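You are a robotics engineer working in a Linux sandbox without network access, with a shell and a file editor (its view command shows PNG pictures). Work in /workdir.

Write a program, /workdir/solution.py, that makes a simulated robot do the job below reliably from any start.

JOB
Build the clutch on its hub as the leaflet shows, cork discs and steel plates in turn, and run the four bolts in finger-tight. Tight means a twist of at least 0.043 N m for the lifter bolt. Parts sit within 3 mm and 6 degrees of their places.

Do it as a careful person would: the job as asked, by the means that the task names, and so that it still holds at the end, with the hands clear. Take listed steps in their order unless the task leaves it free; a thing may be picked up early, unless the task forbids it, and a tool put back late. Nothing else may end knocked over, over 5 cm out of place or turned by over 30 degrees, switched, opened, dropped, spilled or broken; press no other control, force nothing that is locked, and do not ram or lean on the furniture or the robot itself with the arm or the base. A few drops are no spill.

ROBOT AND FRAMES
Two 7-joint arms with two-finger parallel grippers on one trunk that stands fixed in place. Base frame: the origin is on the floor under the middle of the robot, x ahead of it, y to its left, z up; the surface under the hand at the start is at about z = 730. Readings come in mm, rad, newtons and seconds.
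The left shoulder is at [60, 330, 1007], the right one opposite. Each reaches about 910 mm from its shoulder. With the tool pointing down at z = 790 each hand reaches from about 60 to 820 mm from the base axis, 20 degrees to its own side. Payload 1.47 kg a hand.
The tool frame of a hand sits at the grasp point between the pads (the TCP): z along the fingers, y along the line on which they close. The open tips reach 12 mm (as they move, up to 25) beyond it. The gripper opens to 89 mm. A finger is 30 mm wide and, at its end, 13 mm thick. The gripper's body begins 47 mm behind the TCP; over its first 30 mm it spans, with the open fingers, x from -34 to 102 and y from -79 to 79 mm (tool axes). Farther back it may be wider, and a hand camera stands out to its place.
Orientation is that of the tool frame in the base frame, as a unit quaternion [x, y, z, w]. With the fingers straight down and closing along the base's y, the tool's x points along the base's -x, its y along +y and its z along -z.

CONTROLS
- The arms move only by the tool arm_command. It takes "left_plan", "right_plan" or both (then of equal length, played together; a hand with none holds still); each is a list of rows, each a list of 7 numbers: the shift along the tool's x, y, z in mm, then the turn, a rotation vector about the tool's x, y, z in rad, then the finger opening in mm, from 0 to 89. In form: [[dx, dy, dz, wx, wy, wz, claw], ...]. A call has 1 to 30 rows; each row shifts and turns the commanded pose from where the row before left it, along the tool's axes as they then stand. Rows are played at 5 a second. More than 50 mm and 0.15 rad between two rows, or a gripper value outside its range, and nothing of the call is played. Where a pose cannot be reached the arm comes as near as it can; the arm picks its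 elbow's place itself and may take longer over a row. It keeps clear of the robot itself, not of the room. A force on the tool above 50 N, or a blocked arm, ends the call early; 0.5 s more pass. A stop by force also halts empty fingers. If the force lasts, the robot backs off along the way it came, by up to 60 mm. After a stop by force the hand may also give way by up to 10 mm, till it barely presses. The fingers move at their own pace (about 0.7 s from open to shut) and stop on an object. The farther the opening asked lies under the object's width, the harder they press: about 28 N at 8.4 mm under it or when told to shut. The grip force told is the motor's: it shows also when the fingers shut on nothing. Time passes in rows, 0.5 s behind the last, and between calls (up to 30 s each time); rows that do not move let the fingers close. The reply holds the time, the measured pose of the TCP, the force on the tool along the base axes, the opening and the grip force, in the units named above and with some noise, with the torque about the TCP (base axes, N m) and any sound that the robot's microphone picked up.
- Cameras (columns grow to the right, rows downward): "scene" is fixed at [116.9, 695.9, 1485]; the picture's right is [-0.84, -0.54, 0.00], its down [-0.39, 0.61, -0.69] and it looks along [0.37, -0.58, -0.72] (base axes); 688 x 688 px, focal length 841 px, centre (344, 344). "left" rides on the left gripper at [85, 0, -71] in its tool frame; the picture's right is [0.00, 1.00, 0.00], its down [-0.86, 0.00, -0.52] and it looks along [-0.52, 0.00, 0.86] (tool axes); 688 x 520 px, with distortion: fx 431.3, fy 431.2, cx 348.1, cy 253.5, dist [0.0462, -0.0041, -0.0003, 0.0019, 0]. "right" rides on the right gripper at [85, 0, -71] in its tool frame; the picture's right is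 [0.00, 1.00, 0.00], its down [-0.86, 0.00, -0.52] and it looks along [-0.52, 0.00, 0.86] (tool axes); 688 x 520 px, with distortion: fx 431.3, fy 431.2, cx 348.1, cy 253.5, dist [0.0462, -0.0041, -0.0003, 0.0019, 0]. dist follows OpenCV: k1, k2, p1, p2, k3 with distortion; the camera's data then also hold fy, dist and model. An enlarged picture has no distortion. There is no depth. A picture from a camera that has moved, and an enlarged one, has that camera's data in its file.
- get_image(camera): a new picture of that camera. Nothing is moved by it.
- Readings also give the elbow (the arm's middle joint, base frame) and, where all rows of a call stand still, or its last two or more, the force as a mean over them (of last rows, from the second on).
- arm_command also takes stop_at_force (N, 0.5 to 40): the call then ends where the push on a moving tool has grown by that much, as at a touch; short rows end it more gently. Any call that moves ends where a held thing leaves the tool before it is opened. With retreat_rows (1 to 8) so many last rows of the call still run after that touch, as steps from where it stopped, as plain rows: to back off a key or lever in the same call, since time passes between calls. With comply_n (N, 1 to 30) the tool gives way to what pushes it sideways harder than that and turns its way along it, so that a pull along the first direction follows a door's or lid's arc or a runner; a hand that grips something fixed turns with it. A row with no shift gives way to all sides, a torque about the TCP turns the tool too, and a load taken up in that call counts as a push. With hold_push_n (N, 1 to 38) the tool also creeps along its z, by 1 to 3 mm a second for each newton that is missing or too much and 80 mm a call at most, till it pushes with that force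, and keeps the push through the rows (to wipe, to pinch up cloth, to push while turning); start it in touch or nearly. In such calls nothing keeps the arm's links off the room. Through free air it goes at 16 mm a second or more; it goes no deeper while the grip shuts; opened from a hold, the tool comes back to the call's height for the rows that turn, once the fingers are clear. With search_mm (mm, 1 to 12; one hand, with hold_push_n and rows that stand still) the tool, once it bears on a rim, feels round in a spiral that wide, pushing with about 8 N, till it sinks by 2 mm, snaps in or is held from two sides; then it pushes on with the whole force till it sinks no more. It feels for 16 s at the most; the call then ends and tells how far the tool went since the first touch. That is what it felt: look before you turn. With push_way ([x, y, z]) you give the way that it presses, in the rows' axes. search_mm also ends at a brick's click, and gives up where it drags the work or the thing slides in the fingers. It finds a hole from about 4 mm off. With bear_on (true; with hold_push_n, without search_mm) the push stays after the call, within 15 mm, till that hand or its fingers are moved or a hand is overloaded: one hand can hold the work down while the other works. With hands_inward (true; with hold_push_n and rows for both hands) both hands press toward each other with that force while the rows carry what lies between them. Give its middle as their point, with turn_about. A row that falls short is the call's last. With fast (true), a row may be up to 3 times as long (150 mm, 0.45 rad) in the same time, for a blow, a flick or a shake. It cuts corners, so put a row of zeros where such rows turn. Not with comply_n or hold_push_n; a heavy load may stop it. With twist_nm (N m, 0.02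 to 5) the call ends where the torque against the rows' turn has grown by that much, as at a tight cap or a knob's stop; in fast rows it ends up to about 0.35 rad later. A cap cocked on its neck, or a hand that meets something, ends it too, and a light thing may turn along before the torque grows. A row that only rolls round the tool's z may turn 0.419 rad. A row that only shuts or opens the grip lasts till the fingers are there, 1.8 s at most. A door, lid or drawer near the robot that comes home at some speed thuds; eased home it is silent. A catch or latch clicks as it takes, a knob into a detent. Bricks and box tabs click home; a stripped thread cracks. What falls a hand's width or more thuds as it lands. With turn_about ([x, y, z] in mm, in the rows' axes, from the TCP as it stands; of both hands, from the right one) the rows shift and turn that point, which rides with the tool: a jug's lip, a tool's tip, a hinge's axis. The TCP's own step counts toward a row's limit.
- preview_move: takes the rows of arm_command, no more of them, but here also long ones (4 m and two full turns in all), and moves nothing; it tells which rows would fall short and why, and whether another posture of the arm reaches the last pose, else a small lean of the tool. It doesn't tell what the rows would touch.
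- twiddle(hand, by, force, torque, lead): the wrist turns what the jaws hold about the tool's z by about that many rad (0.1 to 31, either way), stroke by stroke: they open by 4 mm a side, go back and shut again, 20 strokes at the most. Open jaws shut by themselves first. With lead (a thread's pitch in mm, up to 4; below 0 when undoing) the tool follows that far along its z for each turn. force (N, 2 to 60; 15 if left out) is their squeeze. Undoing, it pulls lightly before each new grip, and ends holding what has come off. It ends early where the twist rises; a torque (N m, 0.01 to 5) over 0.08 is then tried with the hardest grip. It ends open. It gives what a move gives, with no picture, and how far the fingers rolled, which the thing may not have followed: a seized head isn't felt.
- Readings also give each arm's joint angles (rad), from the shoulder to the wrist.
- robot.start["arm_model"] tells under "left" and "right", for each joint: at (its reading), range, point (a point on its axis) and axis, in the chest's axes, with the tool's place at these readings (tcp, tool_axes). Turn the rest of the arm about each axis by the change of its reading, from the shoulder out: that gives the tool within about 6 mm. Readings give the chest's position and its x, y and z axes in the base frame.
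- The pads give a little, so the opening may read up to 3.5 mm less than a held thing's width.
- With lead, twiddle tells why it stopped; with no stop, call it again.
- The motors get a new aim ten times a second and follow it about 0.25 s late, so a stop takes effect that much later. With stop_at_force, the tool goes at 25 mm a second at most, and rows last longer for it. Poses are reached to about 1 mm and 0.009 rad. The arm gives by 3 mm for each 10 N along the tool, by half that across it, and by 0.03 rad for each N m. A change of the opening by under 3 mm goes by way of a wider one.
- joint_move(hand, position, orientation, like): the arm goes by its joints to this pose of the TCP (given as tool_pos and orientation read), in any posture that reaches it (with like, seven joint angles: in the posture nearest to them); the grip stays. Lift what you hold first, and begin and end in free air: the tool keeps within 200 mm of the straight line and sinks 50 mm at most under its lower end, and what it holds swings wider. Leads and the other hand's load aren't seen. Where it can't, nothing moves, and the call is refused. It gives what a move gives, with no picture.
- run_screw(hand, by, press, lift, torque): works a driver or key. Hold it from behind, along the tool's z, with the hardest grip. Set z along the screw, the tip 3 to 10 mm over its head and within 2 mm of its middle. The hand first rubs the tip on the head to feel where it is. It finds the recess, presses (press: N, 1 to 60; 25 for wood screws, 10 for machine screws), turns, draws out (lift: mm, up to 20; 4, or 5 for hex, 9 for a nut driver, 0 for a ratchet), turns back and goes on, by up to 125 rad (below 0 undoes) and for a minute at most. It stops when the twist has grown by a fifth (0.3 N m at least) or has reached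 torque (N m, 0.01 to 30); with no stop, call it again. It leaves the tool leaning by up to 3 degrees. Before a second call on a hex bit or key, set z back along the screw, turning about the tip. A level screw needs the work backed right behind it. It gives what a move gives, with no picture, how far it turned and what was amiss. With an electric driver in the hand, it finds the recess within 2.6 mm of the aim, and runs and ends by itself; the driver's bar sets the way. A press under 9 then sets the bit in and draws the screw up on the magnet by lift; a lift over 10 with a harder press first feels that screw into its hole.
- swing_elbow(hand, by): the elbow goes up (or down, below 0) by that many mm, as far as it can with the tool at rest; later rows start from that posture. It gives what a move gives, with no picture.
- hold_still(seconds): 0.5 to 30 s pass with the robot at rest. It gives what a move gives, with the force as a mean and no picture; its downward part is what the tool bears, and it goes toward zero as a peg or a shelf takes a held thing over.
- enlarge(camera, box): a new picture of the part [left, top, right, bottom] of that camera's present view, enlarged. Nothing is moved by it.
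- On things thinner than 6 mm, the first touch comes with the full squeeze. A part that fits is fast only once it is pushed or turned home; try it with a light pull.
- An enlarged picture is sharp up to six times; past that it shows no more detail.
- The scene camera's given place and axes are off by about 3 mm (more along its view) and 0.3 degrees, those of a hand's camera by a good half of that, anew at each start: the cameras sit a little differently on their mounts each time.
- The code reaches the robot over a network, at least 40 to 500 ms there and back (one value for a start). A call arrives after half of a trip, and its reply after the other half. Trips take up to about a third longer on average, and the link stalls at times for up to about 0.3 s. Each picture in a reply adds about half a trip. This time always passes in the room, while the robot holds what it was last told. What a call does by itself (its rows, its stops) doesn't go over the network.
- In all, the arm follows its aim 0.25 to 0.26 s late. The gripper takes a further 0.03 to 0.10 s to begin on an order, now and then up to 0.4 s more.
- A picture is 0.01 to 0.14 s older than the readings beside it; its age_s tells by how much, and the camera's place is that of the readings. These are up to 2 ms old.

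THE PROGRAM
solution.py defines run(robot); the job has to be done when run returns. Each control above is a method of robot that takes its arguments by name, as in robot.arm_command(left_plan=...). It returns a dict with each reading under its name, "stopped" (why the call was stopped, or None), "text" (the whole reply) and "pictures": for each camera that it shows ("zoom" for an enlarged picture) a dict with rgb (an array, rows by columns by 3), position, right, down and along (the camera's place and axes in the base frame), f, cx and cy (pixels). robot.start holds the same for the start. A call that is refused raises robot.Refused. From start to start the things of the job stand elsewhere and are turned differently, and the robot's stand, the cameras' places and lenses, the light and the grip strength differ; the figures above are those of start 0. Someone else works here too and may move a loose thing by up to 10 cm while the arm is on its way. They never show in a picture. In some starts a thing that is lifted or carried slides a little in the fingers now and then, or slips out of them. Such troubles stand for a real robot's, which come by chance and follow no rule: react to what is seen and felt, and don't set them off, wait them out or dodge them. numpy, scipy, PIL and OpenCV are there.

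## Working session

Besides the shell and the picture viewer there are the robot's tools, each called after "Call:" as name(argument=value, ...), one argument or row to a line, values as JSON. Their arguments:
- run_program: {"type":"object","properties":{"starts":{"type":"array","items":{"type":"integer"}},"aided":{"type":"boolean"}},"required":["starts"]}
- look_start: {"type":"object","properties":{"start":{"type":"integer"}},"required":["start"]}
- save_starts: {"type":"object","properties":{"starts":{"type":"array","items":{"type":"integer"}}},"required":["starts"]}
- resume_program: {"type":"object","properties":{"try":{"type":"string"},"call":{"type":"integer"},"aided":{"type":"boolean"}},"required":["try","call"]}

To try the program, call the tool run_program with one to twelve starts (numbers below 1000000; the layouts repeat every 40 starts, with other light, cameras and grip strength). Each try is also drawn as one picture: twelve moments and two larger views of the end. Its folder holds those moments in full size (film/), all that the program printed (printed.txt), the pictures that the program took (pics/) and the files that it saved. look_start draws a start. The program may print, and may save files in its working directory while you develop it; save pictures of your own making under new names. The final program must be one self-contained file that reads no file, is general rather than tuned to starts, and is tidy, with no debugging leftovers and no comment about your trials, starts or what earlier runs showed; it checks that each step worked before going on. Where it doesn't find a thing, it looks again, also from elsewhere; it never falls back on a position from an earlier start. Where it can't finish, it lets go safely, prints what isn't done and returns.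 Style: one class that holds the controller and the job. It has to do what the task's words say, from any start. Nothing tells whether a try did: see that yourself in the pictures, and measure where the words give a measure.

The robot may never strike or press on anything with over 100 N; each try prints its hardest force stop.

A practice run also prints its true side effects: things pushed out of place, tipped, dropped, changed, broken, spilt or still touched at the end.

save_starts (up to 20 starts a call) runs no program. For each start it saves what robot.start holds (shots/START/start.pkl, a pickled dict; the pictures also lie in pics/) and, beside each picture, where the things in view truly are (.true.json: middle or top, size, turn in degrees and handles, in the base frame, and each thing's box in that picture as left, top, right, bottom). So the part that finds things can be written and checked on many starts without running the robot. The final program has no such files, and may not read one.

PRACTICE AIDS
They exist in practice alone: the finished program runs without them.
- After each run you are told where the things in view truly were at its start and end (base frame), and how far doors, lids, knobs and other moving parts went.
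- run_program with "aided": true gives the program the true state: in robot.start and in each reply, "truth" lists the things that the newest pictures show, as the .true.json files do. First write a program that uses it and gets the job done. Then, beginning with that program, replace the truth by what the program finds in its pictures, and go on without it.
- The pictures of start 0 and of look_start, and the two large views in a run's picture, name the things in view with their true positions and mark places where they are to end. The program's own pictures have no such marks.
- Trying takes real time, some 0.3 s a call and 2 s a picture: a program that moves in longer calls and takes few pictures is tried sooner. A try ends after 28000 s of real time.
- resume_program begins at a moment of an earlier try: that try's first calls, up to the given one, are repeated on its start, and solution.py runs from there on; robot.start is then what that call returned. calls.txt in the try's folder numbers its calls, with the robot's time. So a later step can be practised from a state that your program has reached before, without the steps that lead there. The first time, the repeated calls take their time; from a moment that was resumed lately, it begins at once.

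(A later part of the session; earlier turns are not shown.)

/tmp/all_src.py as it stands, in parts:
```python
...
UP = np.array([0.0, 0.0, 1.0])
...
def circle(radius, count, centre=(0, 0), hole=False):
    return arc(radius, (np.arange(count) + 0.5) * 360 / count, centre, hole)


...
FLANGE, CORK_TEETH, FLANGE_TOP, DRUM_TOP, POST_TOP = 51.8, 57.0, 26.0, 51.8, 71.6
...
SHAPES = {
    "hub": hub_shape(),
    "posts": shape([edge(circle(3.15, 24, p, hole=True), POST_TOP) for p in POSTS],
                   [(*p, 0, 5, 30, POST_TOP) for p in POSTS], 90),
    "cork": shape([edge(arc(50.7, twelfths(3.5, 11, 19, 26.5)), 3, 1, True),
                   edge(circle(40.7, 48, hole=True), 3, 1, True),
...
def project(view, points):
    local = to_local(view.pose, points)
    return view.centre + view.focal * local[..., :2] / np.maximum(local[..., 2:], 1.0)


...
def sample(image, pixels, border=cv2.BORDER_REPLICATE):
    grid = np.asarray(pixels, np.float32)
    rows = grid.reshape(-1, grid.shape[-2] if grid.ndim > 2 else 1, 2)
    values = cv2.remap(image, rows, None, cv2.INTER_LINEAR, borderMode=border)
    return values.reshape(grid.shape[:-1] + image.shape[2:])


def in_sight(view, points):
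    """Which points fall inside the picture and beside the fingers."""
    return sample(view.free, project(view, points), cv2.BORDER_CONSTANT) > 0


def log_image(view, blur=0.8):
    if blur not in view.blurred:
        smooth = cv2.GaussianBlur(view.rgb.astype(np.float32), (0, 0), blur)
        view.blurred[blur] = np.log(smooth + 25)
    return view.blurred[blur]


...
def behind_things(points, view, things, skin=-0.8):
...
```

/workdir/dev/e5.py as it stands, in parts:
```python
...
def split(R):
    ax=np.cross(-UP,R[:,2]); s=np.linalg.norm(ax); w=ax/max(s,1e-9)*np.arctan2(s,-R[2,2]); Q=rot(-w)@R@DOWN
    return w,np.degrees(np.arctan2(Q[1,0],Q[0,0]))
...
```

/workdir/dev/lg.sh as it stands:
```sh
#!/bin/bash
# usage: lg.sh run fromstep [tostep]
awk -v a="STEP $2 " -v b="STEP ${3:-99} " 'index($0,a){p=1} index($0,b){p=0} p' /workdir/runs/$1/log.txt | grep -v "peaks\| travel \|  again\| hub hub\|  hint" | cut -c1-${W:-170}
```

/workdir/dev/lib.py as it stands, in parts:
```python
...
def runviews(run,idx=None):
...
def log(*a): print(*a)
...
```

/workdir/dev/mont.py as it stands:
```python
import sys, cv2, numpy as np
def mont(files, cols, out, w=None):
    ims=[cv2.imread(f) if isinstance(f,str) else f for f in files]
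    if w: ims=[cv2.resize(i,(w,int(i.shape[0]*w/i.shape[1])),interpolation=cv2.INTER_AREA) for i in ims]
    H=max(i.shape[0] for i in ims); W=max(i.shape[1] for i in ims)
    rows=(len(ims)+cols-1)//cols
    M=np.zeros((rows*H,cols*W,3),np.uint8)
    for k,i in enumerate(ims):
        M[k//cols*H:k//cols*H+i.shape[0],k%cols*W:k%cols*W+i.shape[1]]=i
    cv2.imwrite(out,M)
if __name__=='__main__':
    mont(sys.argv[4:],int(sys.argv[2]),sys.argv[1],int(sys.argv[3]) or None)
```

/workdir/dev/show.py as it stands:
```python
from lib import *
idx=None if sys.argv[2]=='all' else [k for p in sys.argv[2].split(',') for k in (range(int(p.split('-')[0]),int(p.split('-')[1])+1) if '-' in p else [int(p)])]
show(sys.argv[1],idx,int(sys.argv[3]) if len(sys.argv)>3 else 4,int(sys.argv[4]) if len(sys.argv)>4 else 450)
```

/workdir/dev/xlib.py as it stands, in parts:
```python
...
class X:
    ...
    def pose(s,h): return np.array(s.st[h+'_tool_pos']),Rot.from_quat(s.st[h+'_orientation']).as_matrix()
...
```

```bash
cd /workdir/dev; cat lib.py | head -60; grep -h "RESULT" ../runs/064_start122/log.txt | cut -c1-200 | head -12
```

```text
import glob,pickle,sys,os,time,json
sys.path.insert(0,'/workdir/dev')
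from mont import mont
_src=''.join(open(_f).read() for _f in sorted(glob.glob('/workdir/src/*.py'))); open('/tmp/all_src.py','w').write(_src); exec(compile(_src,'/tmp/all_src.py','exec'),globals())
np.set_printoptions(precision=2,suppress=True,linewidth=200)
def oldviews(run,tag):
    L=pickle.load(open(f'/workdir/runs/{run}/log.pkl','rb'))
    return [make_view(l['pics']['zoom']) for l in L if l['name']=='enlarge' and l['tag']==tag]
def draw(view,things,im=None,sc=1,col=(0,255,0),covers=()):
    im=cv2.resize(view.rgb[...,::-1].copy(),None,fx=sc,fy=sc,interpolation=cv2.INTER_CUBIC) if im is None else im
    for t in things:
        P,T=outline(view,t.kind,t.pose,covers)
        for u in (project(view,P)+.5)*sc-.5: cv2.circle(im,(int(u[0]*16),int(u[1]*16)),14,col,-1,cv2.LINE_AA,4)
    return im
def desc(t): return '%s %s tilt %.1f yaw %.1f sc %.2f'%(t.kind,t.pose[0],degrees_between(t.pose[1][:,2],UP),heading(t.pose[1][:,0]),getattr(t,'score',0))
def pklviews(run,tag=None):
    out=[]
    for c in pickle.load(open(f'/workdir/runs/{run}/views.pkl','rb')):
        if tag is None or c['tag']==tag:
            c['rgb']=cv2.imdecode(c['png'],1)[...,::-1]; v=make_view(c); v.raw=c; out.append(v)
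    return out
def runviews(run,idx=None):
    out={}; f=open(glob.glob(f'/workdir/runs/{run}*/views.pk')[0] if not os.path.exists(f'/workdir/runs/{run}') else f'/workdir/runs/{run}/views.pk','rb')
    while 1:
        try: d=pickle.load(f)
        except EOFError: break
        if idx is not None and d['n'][1] not in idx: continue
        rgb=np.ascontiguousarray(cv2.imdecode(d.pop('png'),1)[...,::-1]); v=Record(rgb=rgb,blurred={},free=np.ones(rgb.shape[:2],np.uint8),**d)
        for block in hand_boxes(min(v.opening,89))[:6]:
            c=project(v,to_world(v.tool,box_corners(block+[[-.5],[.5]]))); cv2.fillConvexPoly(v.free,cv2.convexHull(np.rint(c).astype(np.int32)),0)
        out[d['n'][1]]=v
    return out
def show(run,idx,cols=4,w=480,out='/workdir/view/a.png'):
    V=runviews(run,idx); ims=[]
    for i,v in V.items():
        im=v.rgb[...,::-1].copy(); cv2.putText(im,'%d (%d)'%(i,v.n[0]),(8,30),0,1,(0,255,255),2); ims.append(im)
    mont(ims,cols,out,w)
def log(*a): print(*a)
def wall(): return 0
[122/86] RESULT cork [528.83 -24.7  765.73] tilt 0.3 yaw -59.7 sc 0.63 [-0.76 -0.26 26.15] for [ 0.   0.  25.8] hub 0.61
[144/96] RESULT steel [530.45 -25.45 766.05] tilt 2.4 yaw 0.1 sc 0.64 [ 0.12 -0.26 26.74] for [ 0.    0.   28.02] hub 0.68
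[206/119] RESULT cork [529.3  -25.32 768.3 ] tilt 0.4 yaw -29.9 sc 0.71 [-0.4  -0.52 28.78] for [ 0.    0.   30.24] hub 0.72
[229/128] RESULT steel [529.33 -25.03 770.58] tilt 0.2 yaw 60.1 sc 0.82 [-0.5  -0.48 30.76] for [ 0.    0.   32.46] hub 0.71
[250/136] RESULT cork [530.22 -24.4  772.76] tilt 0.7 yaw 0.5 sc 0.67 [-0.66  0.84 33.1 ] for [ 0.    0.   34.68] hub 0.61
[270/143] RESULT steel [529.5  -25.66 774.13] tilt 0.3 yaw 30.1 sc 0.80 [-0.19 -0.76 35.23] for [ 0.   0.  36.9] hub 0.70
[291/150] RESULT cork [528.76 -25.83 777.29] tilt 0.9 yaw -29.6 sc 0.66 [-0.64 -0.87 38.02] for [ 0.    0.   39.12] hub 0.69
[314/158] RESULT gold [529.41 -24.98 780.32] tilt 0.2 yaw 90.7 sc 0.73 [-0.56  0.31 41.59] for [ 0.   0.  41.8] hub 0.78
[339/168] RESULT spring [543.84  -9.93 785.19] tilt 3.3 yaw -15.1 sc 0.57 [14.93 14.89 46.18] for [14.85 14.85 46.  ] hub 0.69
[359/175] RESULT spring [514.65 -39.51 783.8 ] tilt 1.6 yaw 150.0 sc 0.71 [-14.67 -14.51  44.93] for [-14.85 -14.85  46.  ] hub 0.65
[386/186] RESULT spring [515.46  -9.86 784.62] tilt 1.2 yaw 0.2 sc 0.65 [-15.19  15.41  44.5 ] for [-14.85  14.85  46.  ] hub 0.72
[492/237] RESULT spring [543.97 -39.08 785.58] tilt 0.6 yaw -14.8 sc 0.66 [ 14.78 -15.06  45.79] for [ 14.85 -14.85  46.  ] hub 0.74
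```

```bash
cd /workdir/dev; timeout 550 python3 -u - <<'EOF'
from lib import *
import re
ims=[]
for d in sorted(glob.glob('/workdir/runs/064_*')+glob.glob('/workdir/runs/062_*')):
    L=open(d+'/log.txt').read().split('\n'); items=[]
    for l in L:
        m=re.match(r'\[\d+/(\d+)\] RESULT (cork|steel) \[(.*?)\] tilt (\S+) yaw (\S+) sc (\S+) \[(.*?)\] for \[(.*?)\]',l)
        if m: items.append(m)
    V=runviews(d.split('/')[-1],[int(m[1]) for m in items]); out=[]
    for m in items:
        v=V[int(m[1])]; pos=np.array(m[3].split(),float); loc=np.array(m[7].split(),float); goal=np.array(m[8].split(),float)
        hub=Record(kind='hub',pose=(pos-loc,np.eye(3)))
        P=pos+circle(45.7,90)[0]+UP*SHAPES[m[2]].height
        ok=in_sight(v,P)&~behind_things(P,v,[hub])
        D=hub.pose[0]+circle(35.15,90)[0]+UP*DRUM_TOP
        im=log_image(v); a=sample(im,project(v,P[ok])); b=sample(im,project(v,D))
        red=lambda x: np.median(x[:,0]-x[:,2]); rg=lambda x: np.median(x[:,0]-x[:,1])
        out.append('%s%.2f/%.2f(%.2f)%s'%(m[2][0],rg(a),rg(a)-rg(b),red(a)-red(b),'!' if abs(loc[2]-goal[2])>2.2 or float(m[4])>4.5 else ''))
    print(d[-12:],' '.join(out))
EOF
```

```text
/062_start81 
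/062_start83 
/062_start86 
/062_start87 
/062_start88 
/062_start89 
/062_start90 
/062_start91 
/062_start92 
/062_start94 
/062_start95 
/062_start98 
064_start121 c0.32/0.31(0.51) s0.01/-0.01(-0.05) c0.35/0.34(0.54) s-0.00/-0.01(-0.03) c0.36/0.35(0.55) s0.02/-0.00(-0.02) c0.34/0.33(0.52)
064_start122 c0.37/0.34(0.55) s0.34/0.32(0.51) c0.34/0.33(0.54) s0.01/-0.01(-0.04) c0.37/0.34(0.55) s0.02/0.00(-0.01) c0.36/0.34(0.55)
064_start124 c0.32/0.30(0.49) s0.03/0.00(-0.01) c0.32/0.30(0.49) s0.02/-0.01(-0.04) c0.34/0.31(0.50) s0.02/-0.00(-0.02) c0.35/0.32(0.52)
064_start126 c0.34/0.30(0.49) s-0.02/-0.01(-0.02) c0.34/0.30(0.49) s-0.01/-0.00(-0.03) c0.36/0.33(0.55) s-0.00/0.00(-0.02) c0.36/0.32(0.51)
064_start127 c0.38/0.33(0.53) s0.00/-0.00(-0.03)! s0.05/0.01(0.00) c0.40/0.35(0.58) s0.03/-0.02(-0.04) c0.40/0.36(0.57) s0.05/0.00(-0.01) c0.40/0.37(0.58)
064_start128 c0.36/0.32(0.51) s0.04/-0.00(-0.02) c0.33/0.30(0.47) s0.04/-0.00(-0.02) c0.31/0.29(0.45) s0.04/-0.00(-0.01) c0.33/0.31(0.48)
064_start130 c0.32/0.30(0.49) s0.02/0.01(0.03)! s0.01/-0.01(-0.04) c0.32/0.31(0.51) s0.01/-0.01(-0.03)! s0.01/-0.00(-0.02) c0.32/0.30(0.49) s0.00/-0.01(-0.06) c0.36/0.35(0.57)
064_start134 c0.32/0.32(0.56) s0.00/-0.01(-0.04)! s0.00/-0.01(-0.04) c0.30/0.30(0.47) s0.01/-0.00(-0.02) c0.32/0.33(0.54) s-0.00/0.00(-0.02) c0.33/0.33(0.55)
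064_start142 c0.32/0.30(0.48) s0.00/-0.07(-0.11) c0.32/0.30(0.48) s0.00/-0.07(-0.14) c0.32/0.31(0.49) s0.05/-0.01(-0.03) c0.35/0.33(0.54)
064_start146 c0.34/0.31(0.49) s0.01/-0.01(-0.03) c0.37/0.34(0.55) s0.01/-0.01(-0.02)! s0.02/-0.01(-0.02) c0.33/0.29(0.46) s0.01/-0.01(-0.03) c0.37/0.34(0.54)
064_start147 c0.36/0.36(0.62) s0.02/-0.01(-0.04) c0.37/0.34(0.56) s0.02/-0.02(-0.05) c0.36/0.35(0.57) s0.02/-0.01(-0.03) c0.38/0.35(0.57)
064_start149 c0.28/0.29(0.46) s0.00/-0.03(-0.06) c0.31/0.32(0.50) s0.02/0.00(-0.01) c0.33/0.31(0.48) s-0.02/-0.01(-0.02) c0.31/0.32(0.52)
```

```bash
cd /workdir; W=230 dev/lg.sh 064_start149 15 | grep -v "carry\|inspect\|HEIGHT\|  bolt \|REFUSED" | tail -120 | head -120
```

```text
[763/342] STEP 15 bolt 1127.6 cpu 193 wall 1613 {'joint_move': 190.2, 'arm_command': 444.7, 'enlarge': 448.8}
[767/344] grip right bolt cost 0.0 room 26.1 final at [ 563.89 -177.47  747.7 ] tilt 0 below 3.5 width 10.5 clash -14.3 z [ 0.04  0.25 -0.97]
[772/346]   close in [-0.31 -0.41 -0.46] depth 4.0 of 3.5 aside 0.2 push 0.1
[773/346]   shut 10.2 27.5 [-0.2, -1.1, 0.1]
[775/347]   load sc 0.80 slid [-0.1   0.21  0.18 -1.23 -0.24 -0.64] opening 10.2 27.9
[775/347] turns [(19.8, 68.1), (19.8, 68.1), (19.8, 68.1), (19.9, 68.1)]
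[778/348]   load sc 0.80 slid [ 0.03 -0.01 -0.02  0.    0.03 -0.05] opening 10.2 28.5
[778/348]   miss [ 0.17  1.53 -0.15  0.06 -0.02  0.13] hub [ 0.95 -1.05  0.21] sc 0.81 F [0.5, -0.2, -0.3]
[780/349]   load sc 0.78 slid [ 0.05  0.01 -0.04 -0.03  0.01  0.03] opening 10.2 28.0
[780/349]   miss [-0.11  0.2   0.1   0.06 -0.04  0.07] hub [ 0.48 -1.08  0.17] sc 0.75 F [0.2, -0.2, -0.6]
[781/349] arm_command STOP stopped in row 8 (right hand): touch
[782/349] arm_command STOP stopped in row 2 (right hand): it sank and bears again, or is held from two sides
[782/349] the right tool went since the first touch: [-0.5, 0.0, -3.3] | stopped in row 2 (right hand): it sank and bears again, or is held from two sides; the commanded pose is now the measured one
[782/349]   sank 9.0 of 8.5 [-0.8, 0.3, 0.9]
[825/368] arm_command STOP stopped in row 12 (right hand): the torque grew by the amount asked
[829/369] arm_command STOP stopped in row 11 (right hand): the torque grew by the amount asked
[833/370] STEP 16 bolt 1311.8 cpu 204 wall 1803 {'joint_move': 193.7, 'arm_command': 568.6, 'enlarge': 486.5}
[837/372] SHOVE right bolt [310.99  10.27 740.07] tilt 0.5 yaw -15.0 sc 1.02 rel [-18.46  35.08  12.27] way [0.77 0.64 0.  ] 50.0 slope 27 bite 8 cost 3.4 blockers []
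[840/372] RISE right [ 78.  26.  -1. 105. -33.  92.  31.]
[842/372] NO TRAVEL right [267.63  19.05 816.86] [ 0.57 -0.68 -0.45] [0.77 0.64 0.  ]
[845/374] SHOVE right bolt [310.99  10.27 740.07] tilt 0.5 yaw -15.0 sc 1.02 rel [-18.46  35.08  12.27] way [0.77 0.64 0.  ] 50.0 slope 27 bite 8 cost 6.4 blockers []
[848/374] RISE right [ 76.  27.   1. 105. -31.  85.  30.]
[850/374] NO TRAVEL right [267.63  19.05 816.86] [ 0.57 -0.68 -0.45] [0.77 0.64 0.  ]
[853/376] SHOVE right bolt [310.99  10.27 740.07] tilt 0.5 yaw -15.0 sc 1.02 rel [-18.46  35.08  12.27] way [-0.94 -0.34  0.  ] 50.0 slope 27 bite 10 cost 7.7 blockers []
[858/376]   touched [-3.36 11.68 -3.93] [0.2, -0.2, 2.0]
[860/376] arm_command STOP stopped in row 4 (right hand): touch
[861/376]   in [-2.17  9.79 -2.93] [-0.1, 0.7, 1.8]
[862/376]   shoved [-49.16  -7.31  -2.93] [2.9, -0.5, 3.1]
[869/379] GONE bolt [269.93  -4.68 740.07] tilt 0.5 yaw -15.0 sc 1.02
[876/384] NEW bolt [309.53   8.65 739.37] tilt 0.2 yaw -12.5 sc 1.07
[879/386] SHOVE right bolt [309.53   8.65 739.37] tilt 0.2 yaw -12.5 sc 1.07 rel [-19.91  33.53  11.57] way [-0.64 -0.77  0.  ] 70.0 slope 27 bite 6 cost 8.8 blockers []
[882/386] RISE right [ 77.  16.   7. 125. -53.  75.  40.]
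[884/386] NO TRAVEL right [299.11  53.24 816.86] [ 0.68 -0.57 -0.45] [ 0.64  0.77 -0.  ]
[887/388] SHOVE right bolt [309.53   8.65 739.37] tilt 0.2 yaw -12.5 sc 1.07 rel [-19.91  33.53  11.57] way [0.77 0.64 0.  ] 50.0 slope 27 bite 8 cost 9.4 blockers []
[889/388] RISE right [ 82.  21.   3. 121. -44.  77.  46.]
[890/388] NO TRAVEL right [266.21  17.52 816.86] [ 0.57 -0.68 -0.45] [0.77 0.64 0.  ]
[893/390] SHOVE right bolt [309.53   8.65 739.37] tilt 0.2 yaw -12.5 sc 1.07 rel [-19.91  33.53  11.57] way [-0.94 -0.34  0.  ] 50.0 slope 27 bite 8 cost 10.7 blockers []
[898/390]   touched [-4.75 11.14 -4.83] [0.9, -0.4, 2.6]
[900/390] arm_command STOP stopped in row 4 (right hand): touch
[901/390]   in [-3.56 10.35 -1.83] [0.2, -0.5, 1.1]
[902/390]   shoved [-50.54  -6.75  -1.83] [-0.6, -0.2, 3.1]
[905/390] RISE right [ 49.  58.  41.  82. -51. 119.  81.]
[907/390] ELBOW [ 56.  44.  30.  83. -43. 120.  72.]
[912/393] GONE bolt [267.43  -6.67 739.37] tilt 0.2 yaw -12.5 sc 1.07
[919/398] NEW bolt [309.7    8.6  739.47] tilt 0.3 yaw 7.5 sc 1.05
[922/400] SHOVE right bolt [309.7    8.6  739.47] tilt 0.3 yaw 7.5 sc 1.05 rel [-19.7   33.51  11.67] way [-0.64 -0.77  0.  ] 70.0 slope 27 bite 6 cost 11.8 blockers []
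[925/400] RISE right [ 78.  16.   6. 125. -52.  76.  40.]
[927/400] NO TRAVEL right [299.34  53.24 816.86] [ 0.68 -0.57 -0.45] [ 0.64  0.77 -0.  ]
[930/402] SHOVE right bolt [309.7    8.6  739.47] tilt 0.3 yaw 7.5 sc 1.05 rel [-19.7   33.51  11.67] way [0.77 0.64 0.  ] 50.0 slope 27 bite 8 cost 12.4 blockers []
[932/402] RISE right [ 84.  20.   1. 122. -44.  74.  44.]
[933/402] NO TRAVEL right [266.41  17.49 816.86] [ 0.57 -0.68 -0.45] [0.77 0.64 0.  ]
[936/404] SHOVE right bolt [309.7    8.6  739.47] tilt 0.3 yaw 7.5 sc 1.05 rel [-19.7   33.51  11.67] way [-0.94 -0.34  0.  ] 50.0 slope 27 bite 8 cost 13.7 blockers []
[941/404]   touched [-5.54 11.67 -3.23] [-0.3, 1.6, 2.4]
[943/404]   in [-1.43  0.4  -1.63] [0.5, 0.7, 2.4]
[944/404]   shoved [-48.42 -16.7   -1.63] [0.8, 1.6, 2.4]
[951/407] GONE bolt [266.27  -7.2  739.47] tilt 0.3 yaw 7.5 sc 1.05
[958/412] NEW bolt [277.3   -9.78 746.64] tilt 100.9 yaw 47.3 sc 0.99
[962/415] SHOVE left bolt [276.29  -8.56 747.22] tilt 100.7 yaw 47.4 sc 0.99 rel [-50.9    6.59   7.33] way [-0.34  0.94  0.  ] 38.0 slope 32 bite 8 cost 5.2 blockers []
[968/415]   touched [-12.33  -5.5   -4.09] [-0.2, -0.2, 2.4]
[970/415] arm_command STOP stopped in row 6 (left hand): touch
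[971/415]   in [-8.24 -3.81 -1.99] [-0.3, 0.4, 1.5]
[972/415]   shoved [-21.24  31.9   -1.99] [-0.1, -0.8, 1.4]
[980/418] GONE bolt [265.26  21.74 747.22] tilt 100.7 yaw 47.4 sc 0.99
[991/424] NEW bolt [282.76  14.73 740.52] tilt 71.3 yaw -67.4 sc 1.01
[996/427] SHOVE left bolt [282.81  14.6  740.62] tilt 70.8 yaw -68.0 sc 1.01 rel [-49.89  30.44   5.98] way [-0.5   0.87  0.  ] 46.0 slope 23 bite 2 cost 15.3 blockers []
[1000/427] RISE left [ 71.  13.   8. 124. -35.  82.  22.]
[1003/427] NO TRAVEL left [255.82 -43.67 815.19] [ 0.8   0.46 -0.39] [ 0.5  -0.87 -0.  ]
[1007/430] SHOVE left bolt [283.27  14.31 740.57] tilt 70.7 yaw -68.5 sc 1.01 rel [-49.4   30.14   5.94] way [-0.5   0.87  0.  ] 46.0 slope 23 bite 2 cost 18.3 blockers []
[1011/430] RISE left [ 78.  12.   9. 125. -48.  81.  63.]
[1015/430]   touched [-10.57  -6.13  -3.11] [-0.1, 0.7, 2.2]
[1017/430] arm_command STOP stopped in row 8 (left hand): touch
[1018/430]   in [-0.87 -0.08 -1.31] [0.0, 0.7, 0.9]
[1019/430]   shoved [-23.87  39.75  -1.31] [0.6, -0.3, 1.6]
[1027/433] GONE bolt [262.58  50.13 740.57] tilt 70.7 yaw -68.5 sc 1.01
[1028/434] NEW bolt [240.58  20.28 751.21] tilt 179.5 yaw -170.0 sc 0.71
[1031/436] grip left bolt cost 8.0 room 9.1 TRANSFER at [240.45  21.26 746.78] tilt 180 below 5.0 width 5.8 clash -11.4 z [-0. -0. -1.]
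[1037/438]   close in [ 0.83 -0.91 -0.27] depth 5.3 of 5.0 aside 0.3 push -0.3
[1038/438]   shut 5.1 26.7 [-0.6, -0.2, 0.7]
[1040/439]   load sc 0.22 slid [-1.49 -0.54 -1.19  0.35 -1.64 -0.08] opening 5.1 27.1
[1047/442] grip left bolt cost 9.9 room 13.7 TRANSFER at [240.14  22.07 746.49] tilt 179 below 5.0 width 5.8 clash -11.8 z [ 0.55  0.15 -0.82]
[1053/444]   close in [ 0.11 -0.89 -0.34] depth 5.3 of 5.0 aside 0.9 push -1.1
[1054/444]   shut 5.4 26.2 [0.1, -1.2, -0.2]
[1056/445]   load sc 0.34 slid [-0.19  0.84  0.05 -0.01 -0.16 -0.01] opening 5.4 26.2
[1062/447] grip left bolt cost 11.5 room 5.1 TRANSFER at [239.27  22.11 745.21] tilt 179 below 5.0 width 5.8 clash -10.5 z [-0.   -0.57 -0.82]
[1068/449]   close in [-0.26 -0.56 -0.33] depth 5.3 of 5.0 aside 0.3 push 0.1
[1069/449]   shut 5.2 26.5 [-0.4, -0.1, -0.1]
[1071/450]   load sc 0.21 slid [-0.35 -0.5  -0.35 -0.37  0.24 -0.26] opening 5.2 26.1
[1078/453] SHOVE right bolt [240.01  21.75 748.43] tilt 179.2 yaw -171.1 sc 0.71 rel [-89.58  46.71   0.23] way [ 0.64 -0.77  0.  ] 22.0 slope 90 bite 0 cost 0.8 blockers []
[1083/453]   touched [-0.22 -0.93  1.8 ] [-0.4, -0.8, 3.1]
[1085/453]   in [-0.22 -0.93  3.4 ] [0.5, 0.7, 0.4]
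[1086/453]   shoved [ 13.92 -17.78   3.4 ] [-0.5, 0.4, 0.2]
[1098/459] grip left bolt cost 8.5 room 4.1 TRANSFER at [250.09  11.41 743.85] tilt 179 below 5.0 width 5.8 clash -8.5 z [ 0.  0. -1.]
[1104/461]   close in [ 0.14 -0.83  0.2 ] depth 4.8 of 5.0 aside 0.8 push 0.4
[1105/461]   shut 5.2 26.4 [-0.3, 0.4, 0.1]
[1107/462]   load sc 0.67 slid [-0.45 -0.07 -0.38 -0.04  0.38 -0.  ] opening 5.2 26.5
[1109/462] arm_command STOP stopped in row 14 (left hand): touch
[1109/462] PARKED bolt [ 287.45 -287.77  737.4 ] tilt 72.0 yaw 1.6 sc 0.00 z [-0.71 -0.41 -0.58] True
[1117/464] grip left bolt cost 18.3 room 11.2 TRANSFER at [ 278.83 -292.3   738.13] tilt 82 below 5.0 width 13.5 clash 2.1 z [-0.68 -0.4  -0.62]
[1124/466]   close in [0.28 0.13 0.32] depth 4.7 of 5.0 aside 0.0 push -1.1
[1125/466]   shut 13.8 28.3 [0.0, 0.0, -0.4]
[1127/467]   load sc 0.77 slid [-0.39 -1.01 -0.3  -2.89 -3.01  2.9 ] opening 13.8 28.4
[1128/467] arm_command STOP stopped in row 19 (left hand): touch
[1128/467] PARKED bolt [ 291.75 -287.14  733.97] tilt 72.0 yaw -5.4 sc 0.00 z [-0.68 -0.39 -0.62] True
[1135/469] grip left bolt cost 19.0 room 24.7 TRANSFER at [ 279.12 -293.48  735.97] tilt 82 below 5.0 width 13.5 clash 5.1 z [-0.  0. -1.]
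[1146/472] grip right bolt cost 21.9 room 22.2 TRANSFER at [ 282.36 -292.37  735.58] tilt 82 below 4.0 width 21.5 clash 8.3 z [-0.09  0.15 -0.98]
```

```bash
cd /workdir/dev; timeout 100 python3 show.py 064_start149 463,464,466,469 2 688; grep -A14 "PARKED bolt \[ 287.45" ../runs/064_start149/log.txt | cut -c1-200; tail -25 ../runs/064_start149/printed.txt | cut -c1-200
```

```text
[1109/462] PARKED bolt [ 287.45 -287.77  737.4 ] tilt 72.0 yaw 1.6 sc 0.00 z [-0.71 -0.41 -0.58] True
[1111/462] travel left 1 [ 550.  470. 1250.] [-21. -21.  -0. 111.  20.  49. -29.]
[1113/462] travel right 0 [ 280.32 -239.97  892.16] [ 21. -33.  16. 158. -10.  66. 130.]
[1115/462] inspect right [ 279.01 -292.55  740.55] 250.0 (90, 75, 62)
[1117/464]   again bolt [ 290.47 -285.56  736.14] tilt 81.6 yaw -21.9 sc 0.67 moved [ 3.02  2.21 -1.26]
[1117/464] peaks []
[1117/464] grip left bolt cost 18.3 room 11.2 TRANSFER at [ 278.83 -292.3   738.13] tilt 82 below 5.0 width 13.5 clash 2.1 z [-0.68 -0.4  -0.62]
[1117/464] travel right 0 [ 550. -318. 1250.] [  2. -26.   0. 116.  -2.  45.   3.]
[1119/464] travel left 1 [ 286.5  -287.86  776.33] [  55.   57.    0.   72.   56.   70. -125.]
[1122/465]   again bolt [ 290.14 -286.08  736.63] tilt 81.6 yaw -23.4 sc 0.70 moved [-0.33 -0.53  0.5 ]
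[1124/466]   again bolt [ 290.03 -286.34  736.69] tilt 81.7 yaw -23.8 sc 0.70 moved [-0.11 -0.25  0.06]
[1124/466]   close in [0.28 0.13 0.32] depth 4.7 of 5.0 aside 0.0 push -1.1
[1125/466]   shut 13.8 28.3 [0.0, 0.0, -0.4]
[1127/467]   load sc 0.77 slid [-0.39 -1.01 -0.3  -2.89 -3.01  2.9 ] opening 13.8 28.4
[1128/467] arm_command STOP stopped in row 19 (left hand): touch
Not done: these parts are not fitted: bolt.
```

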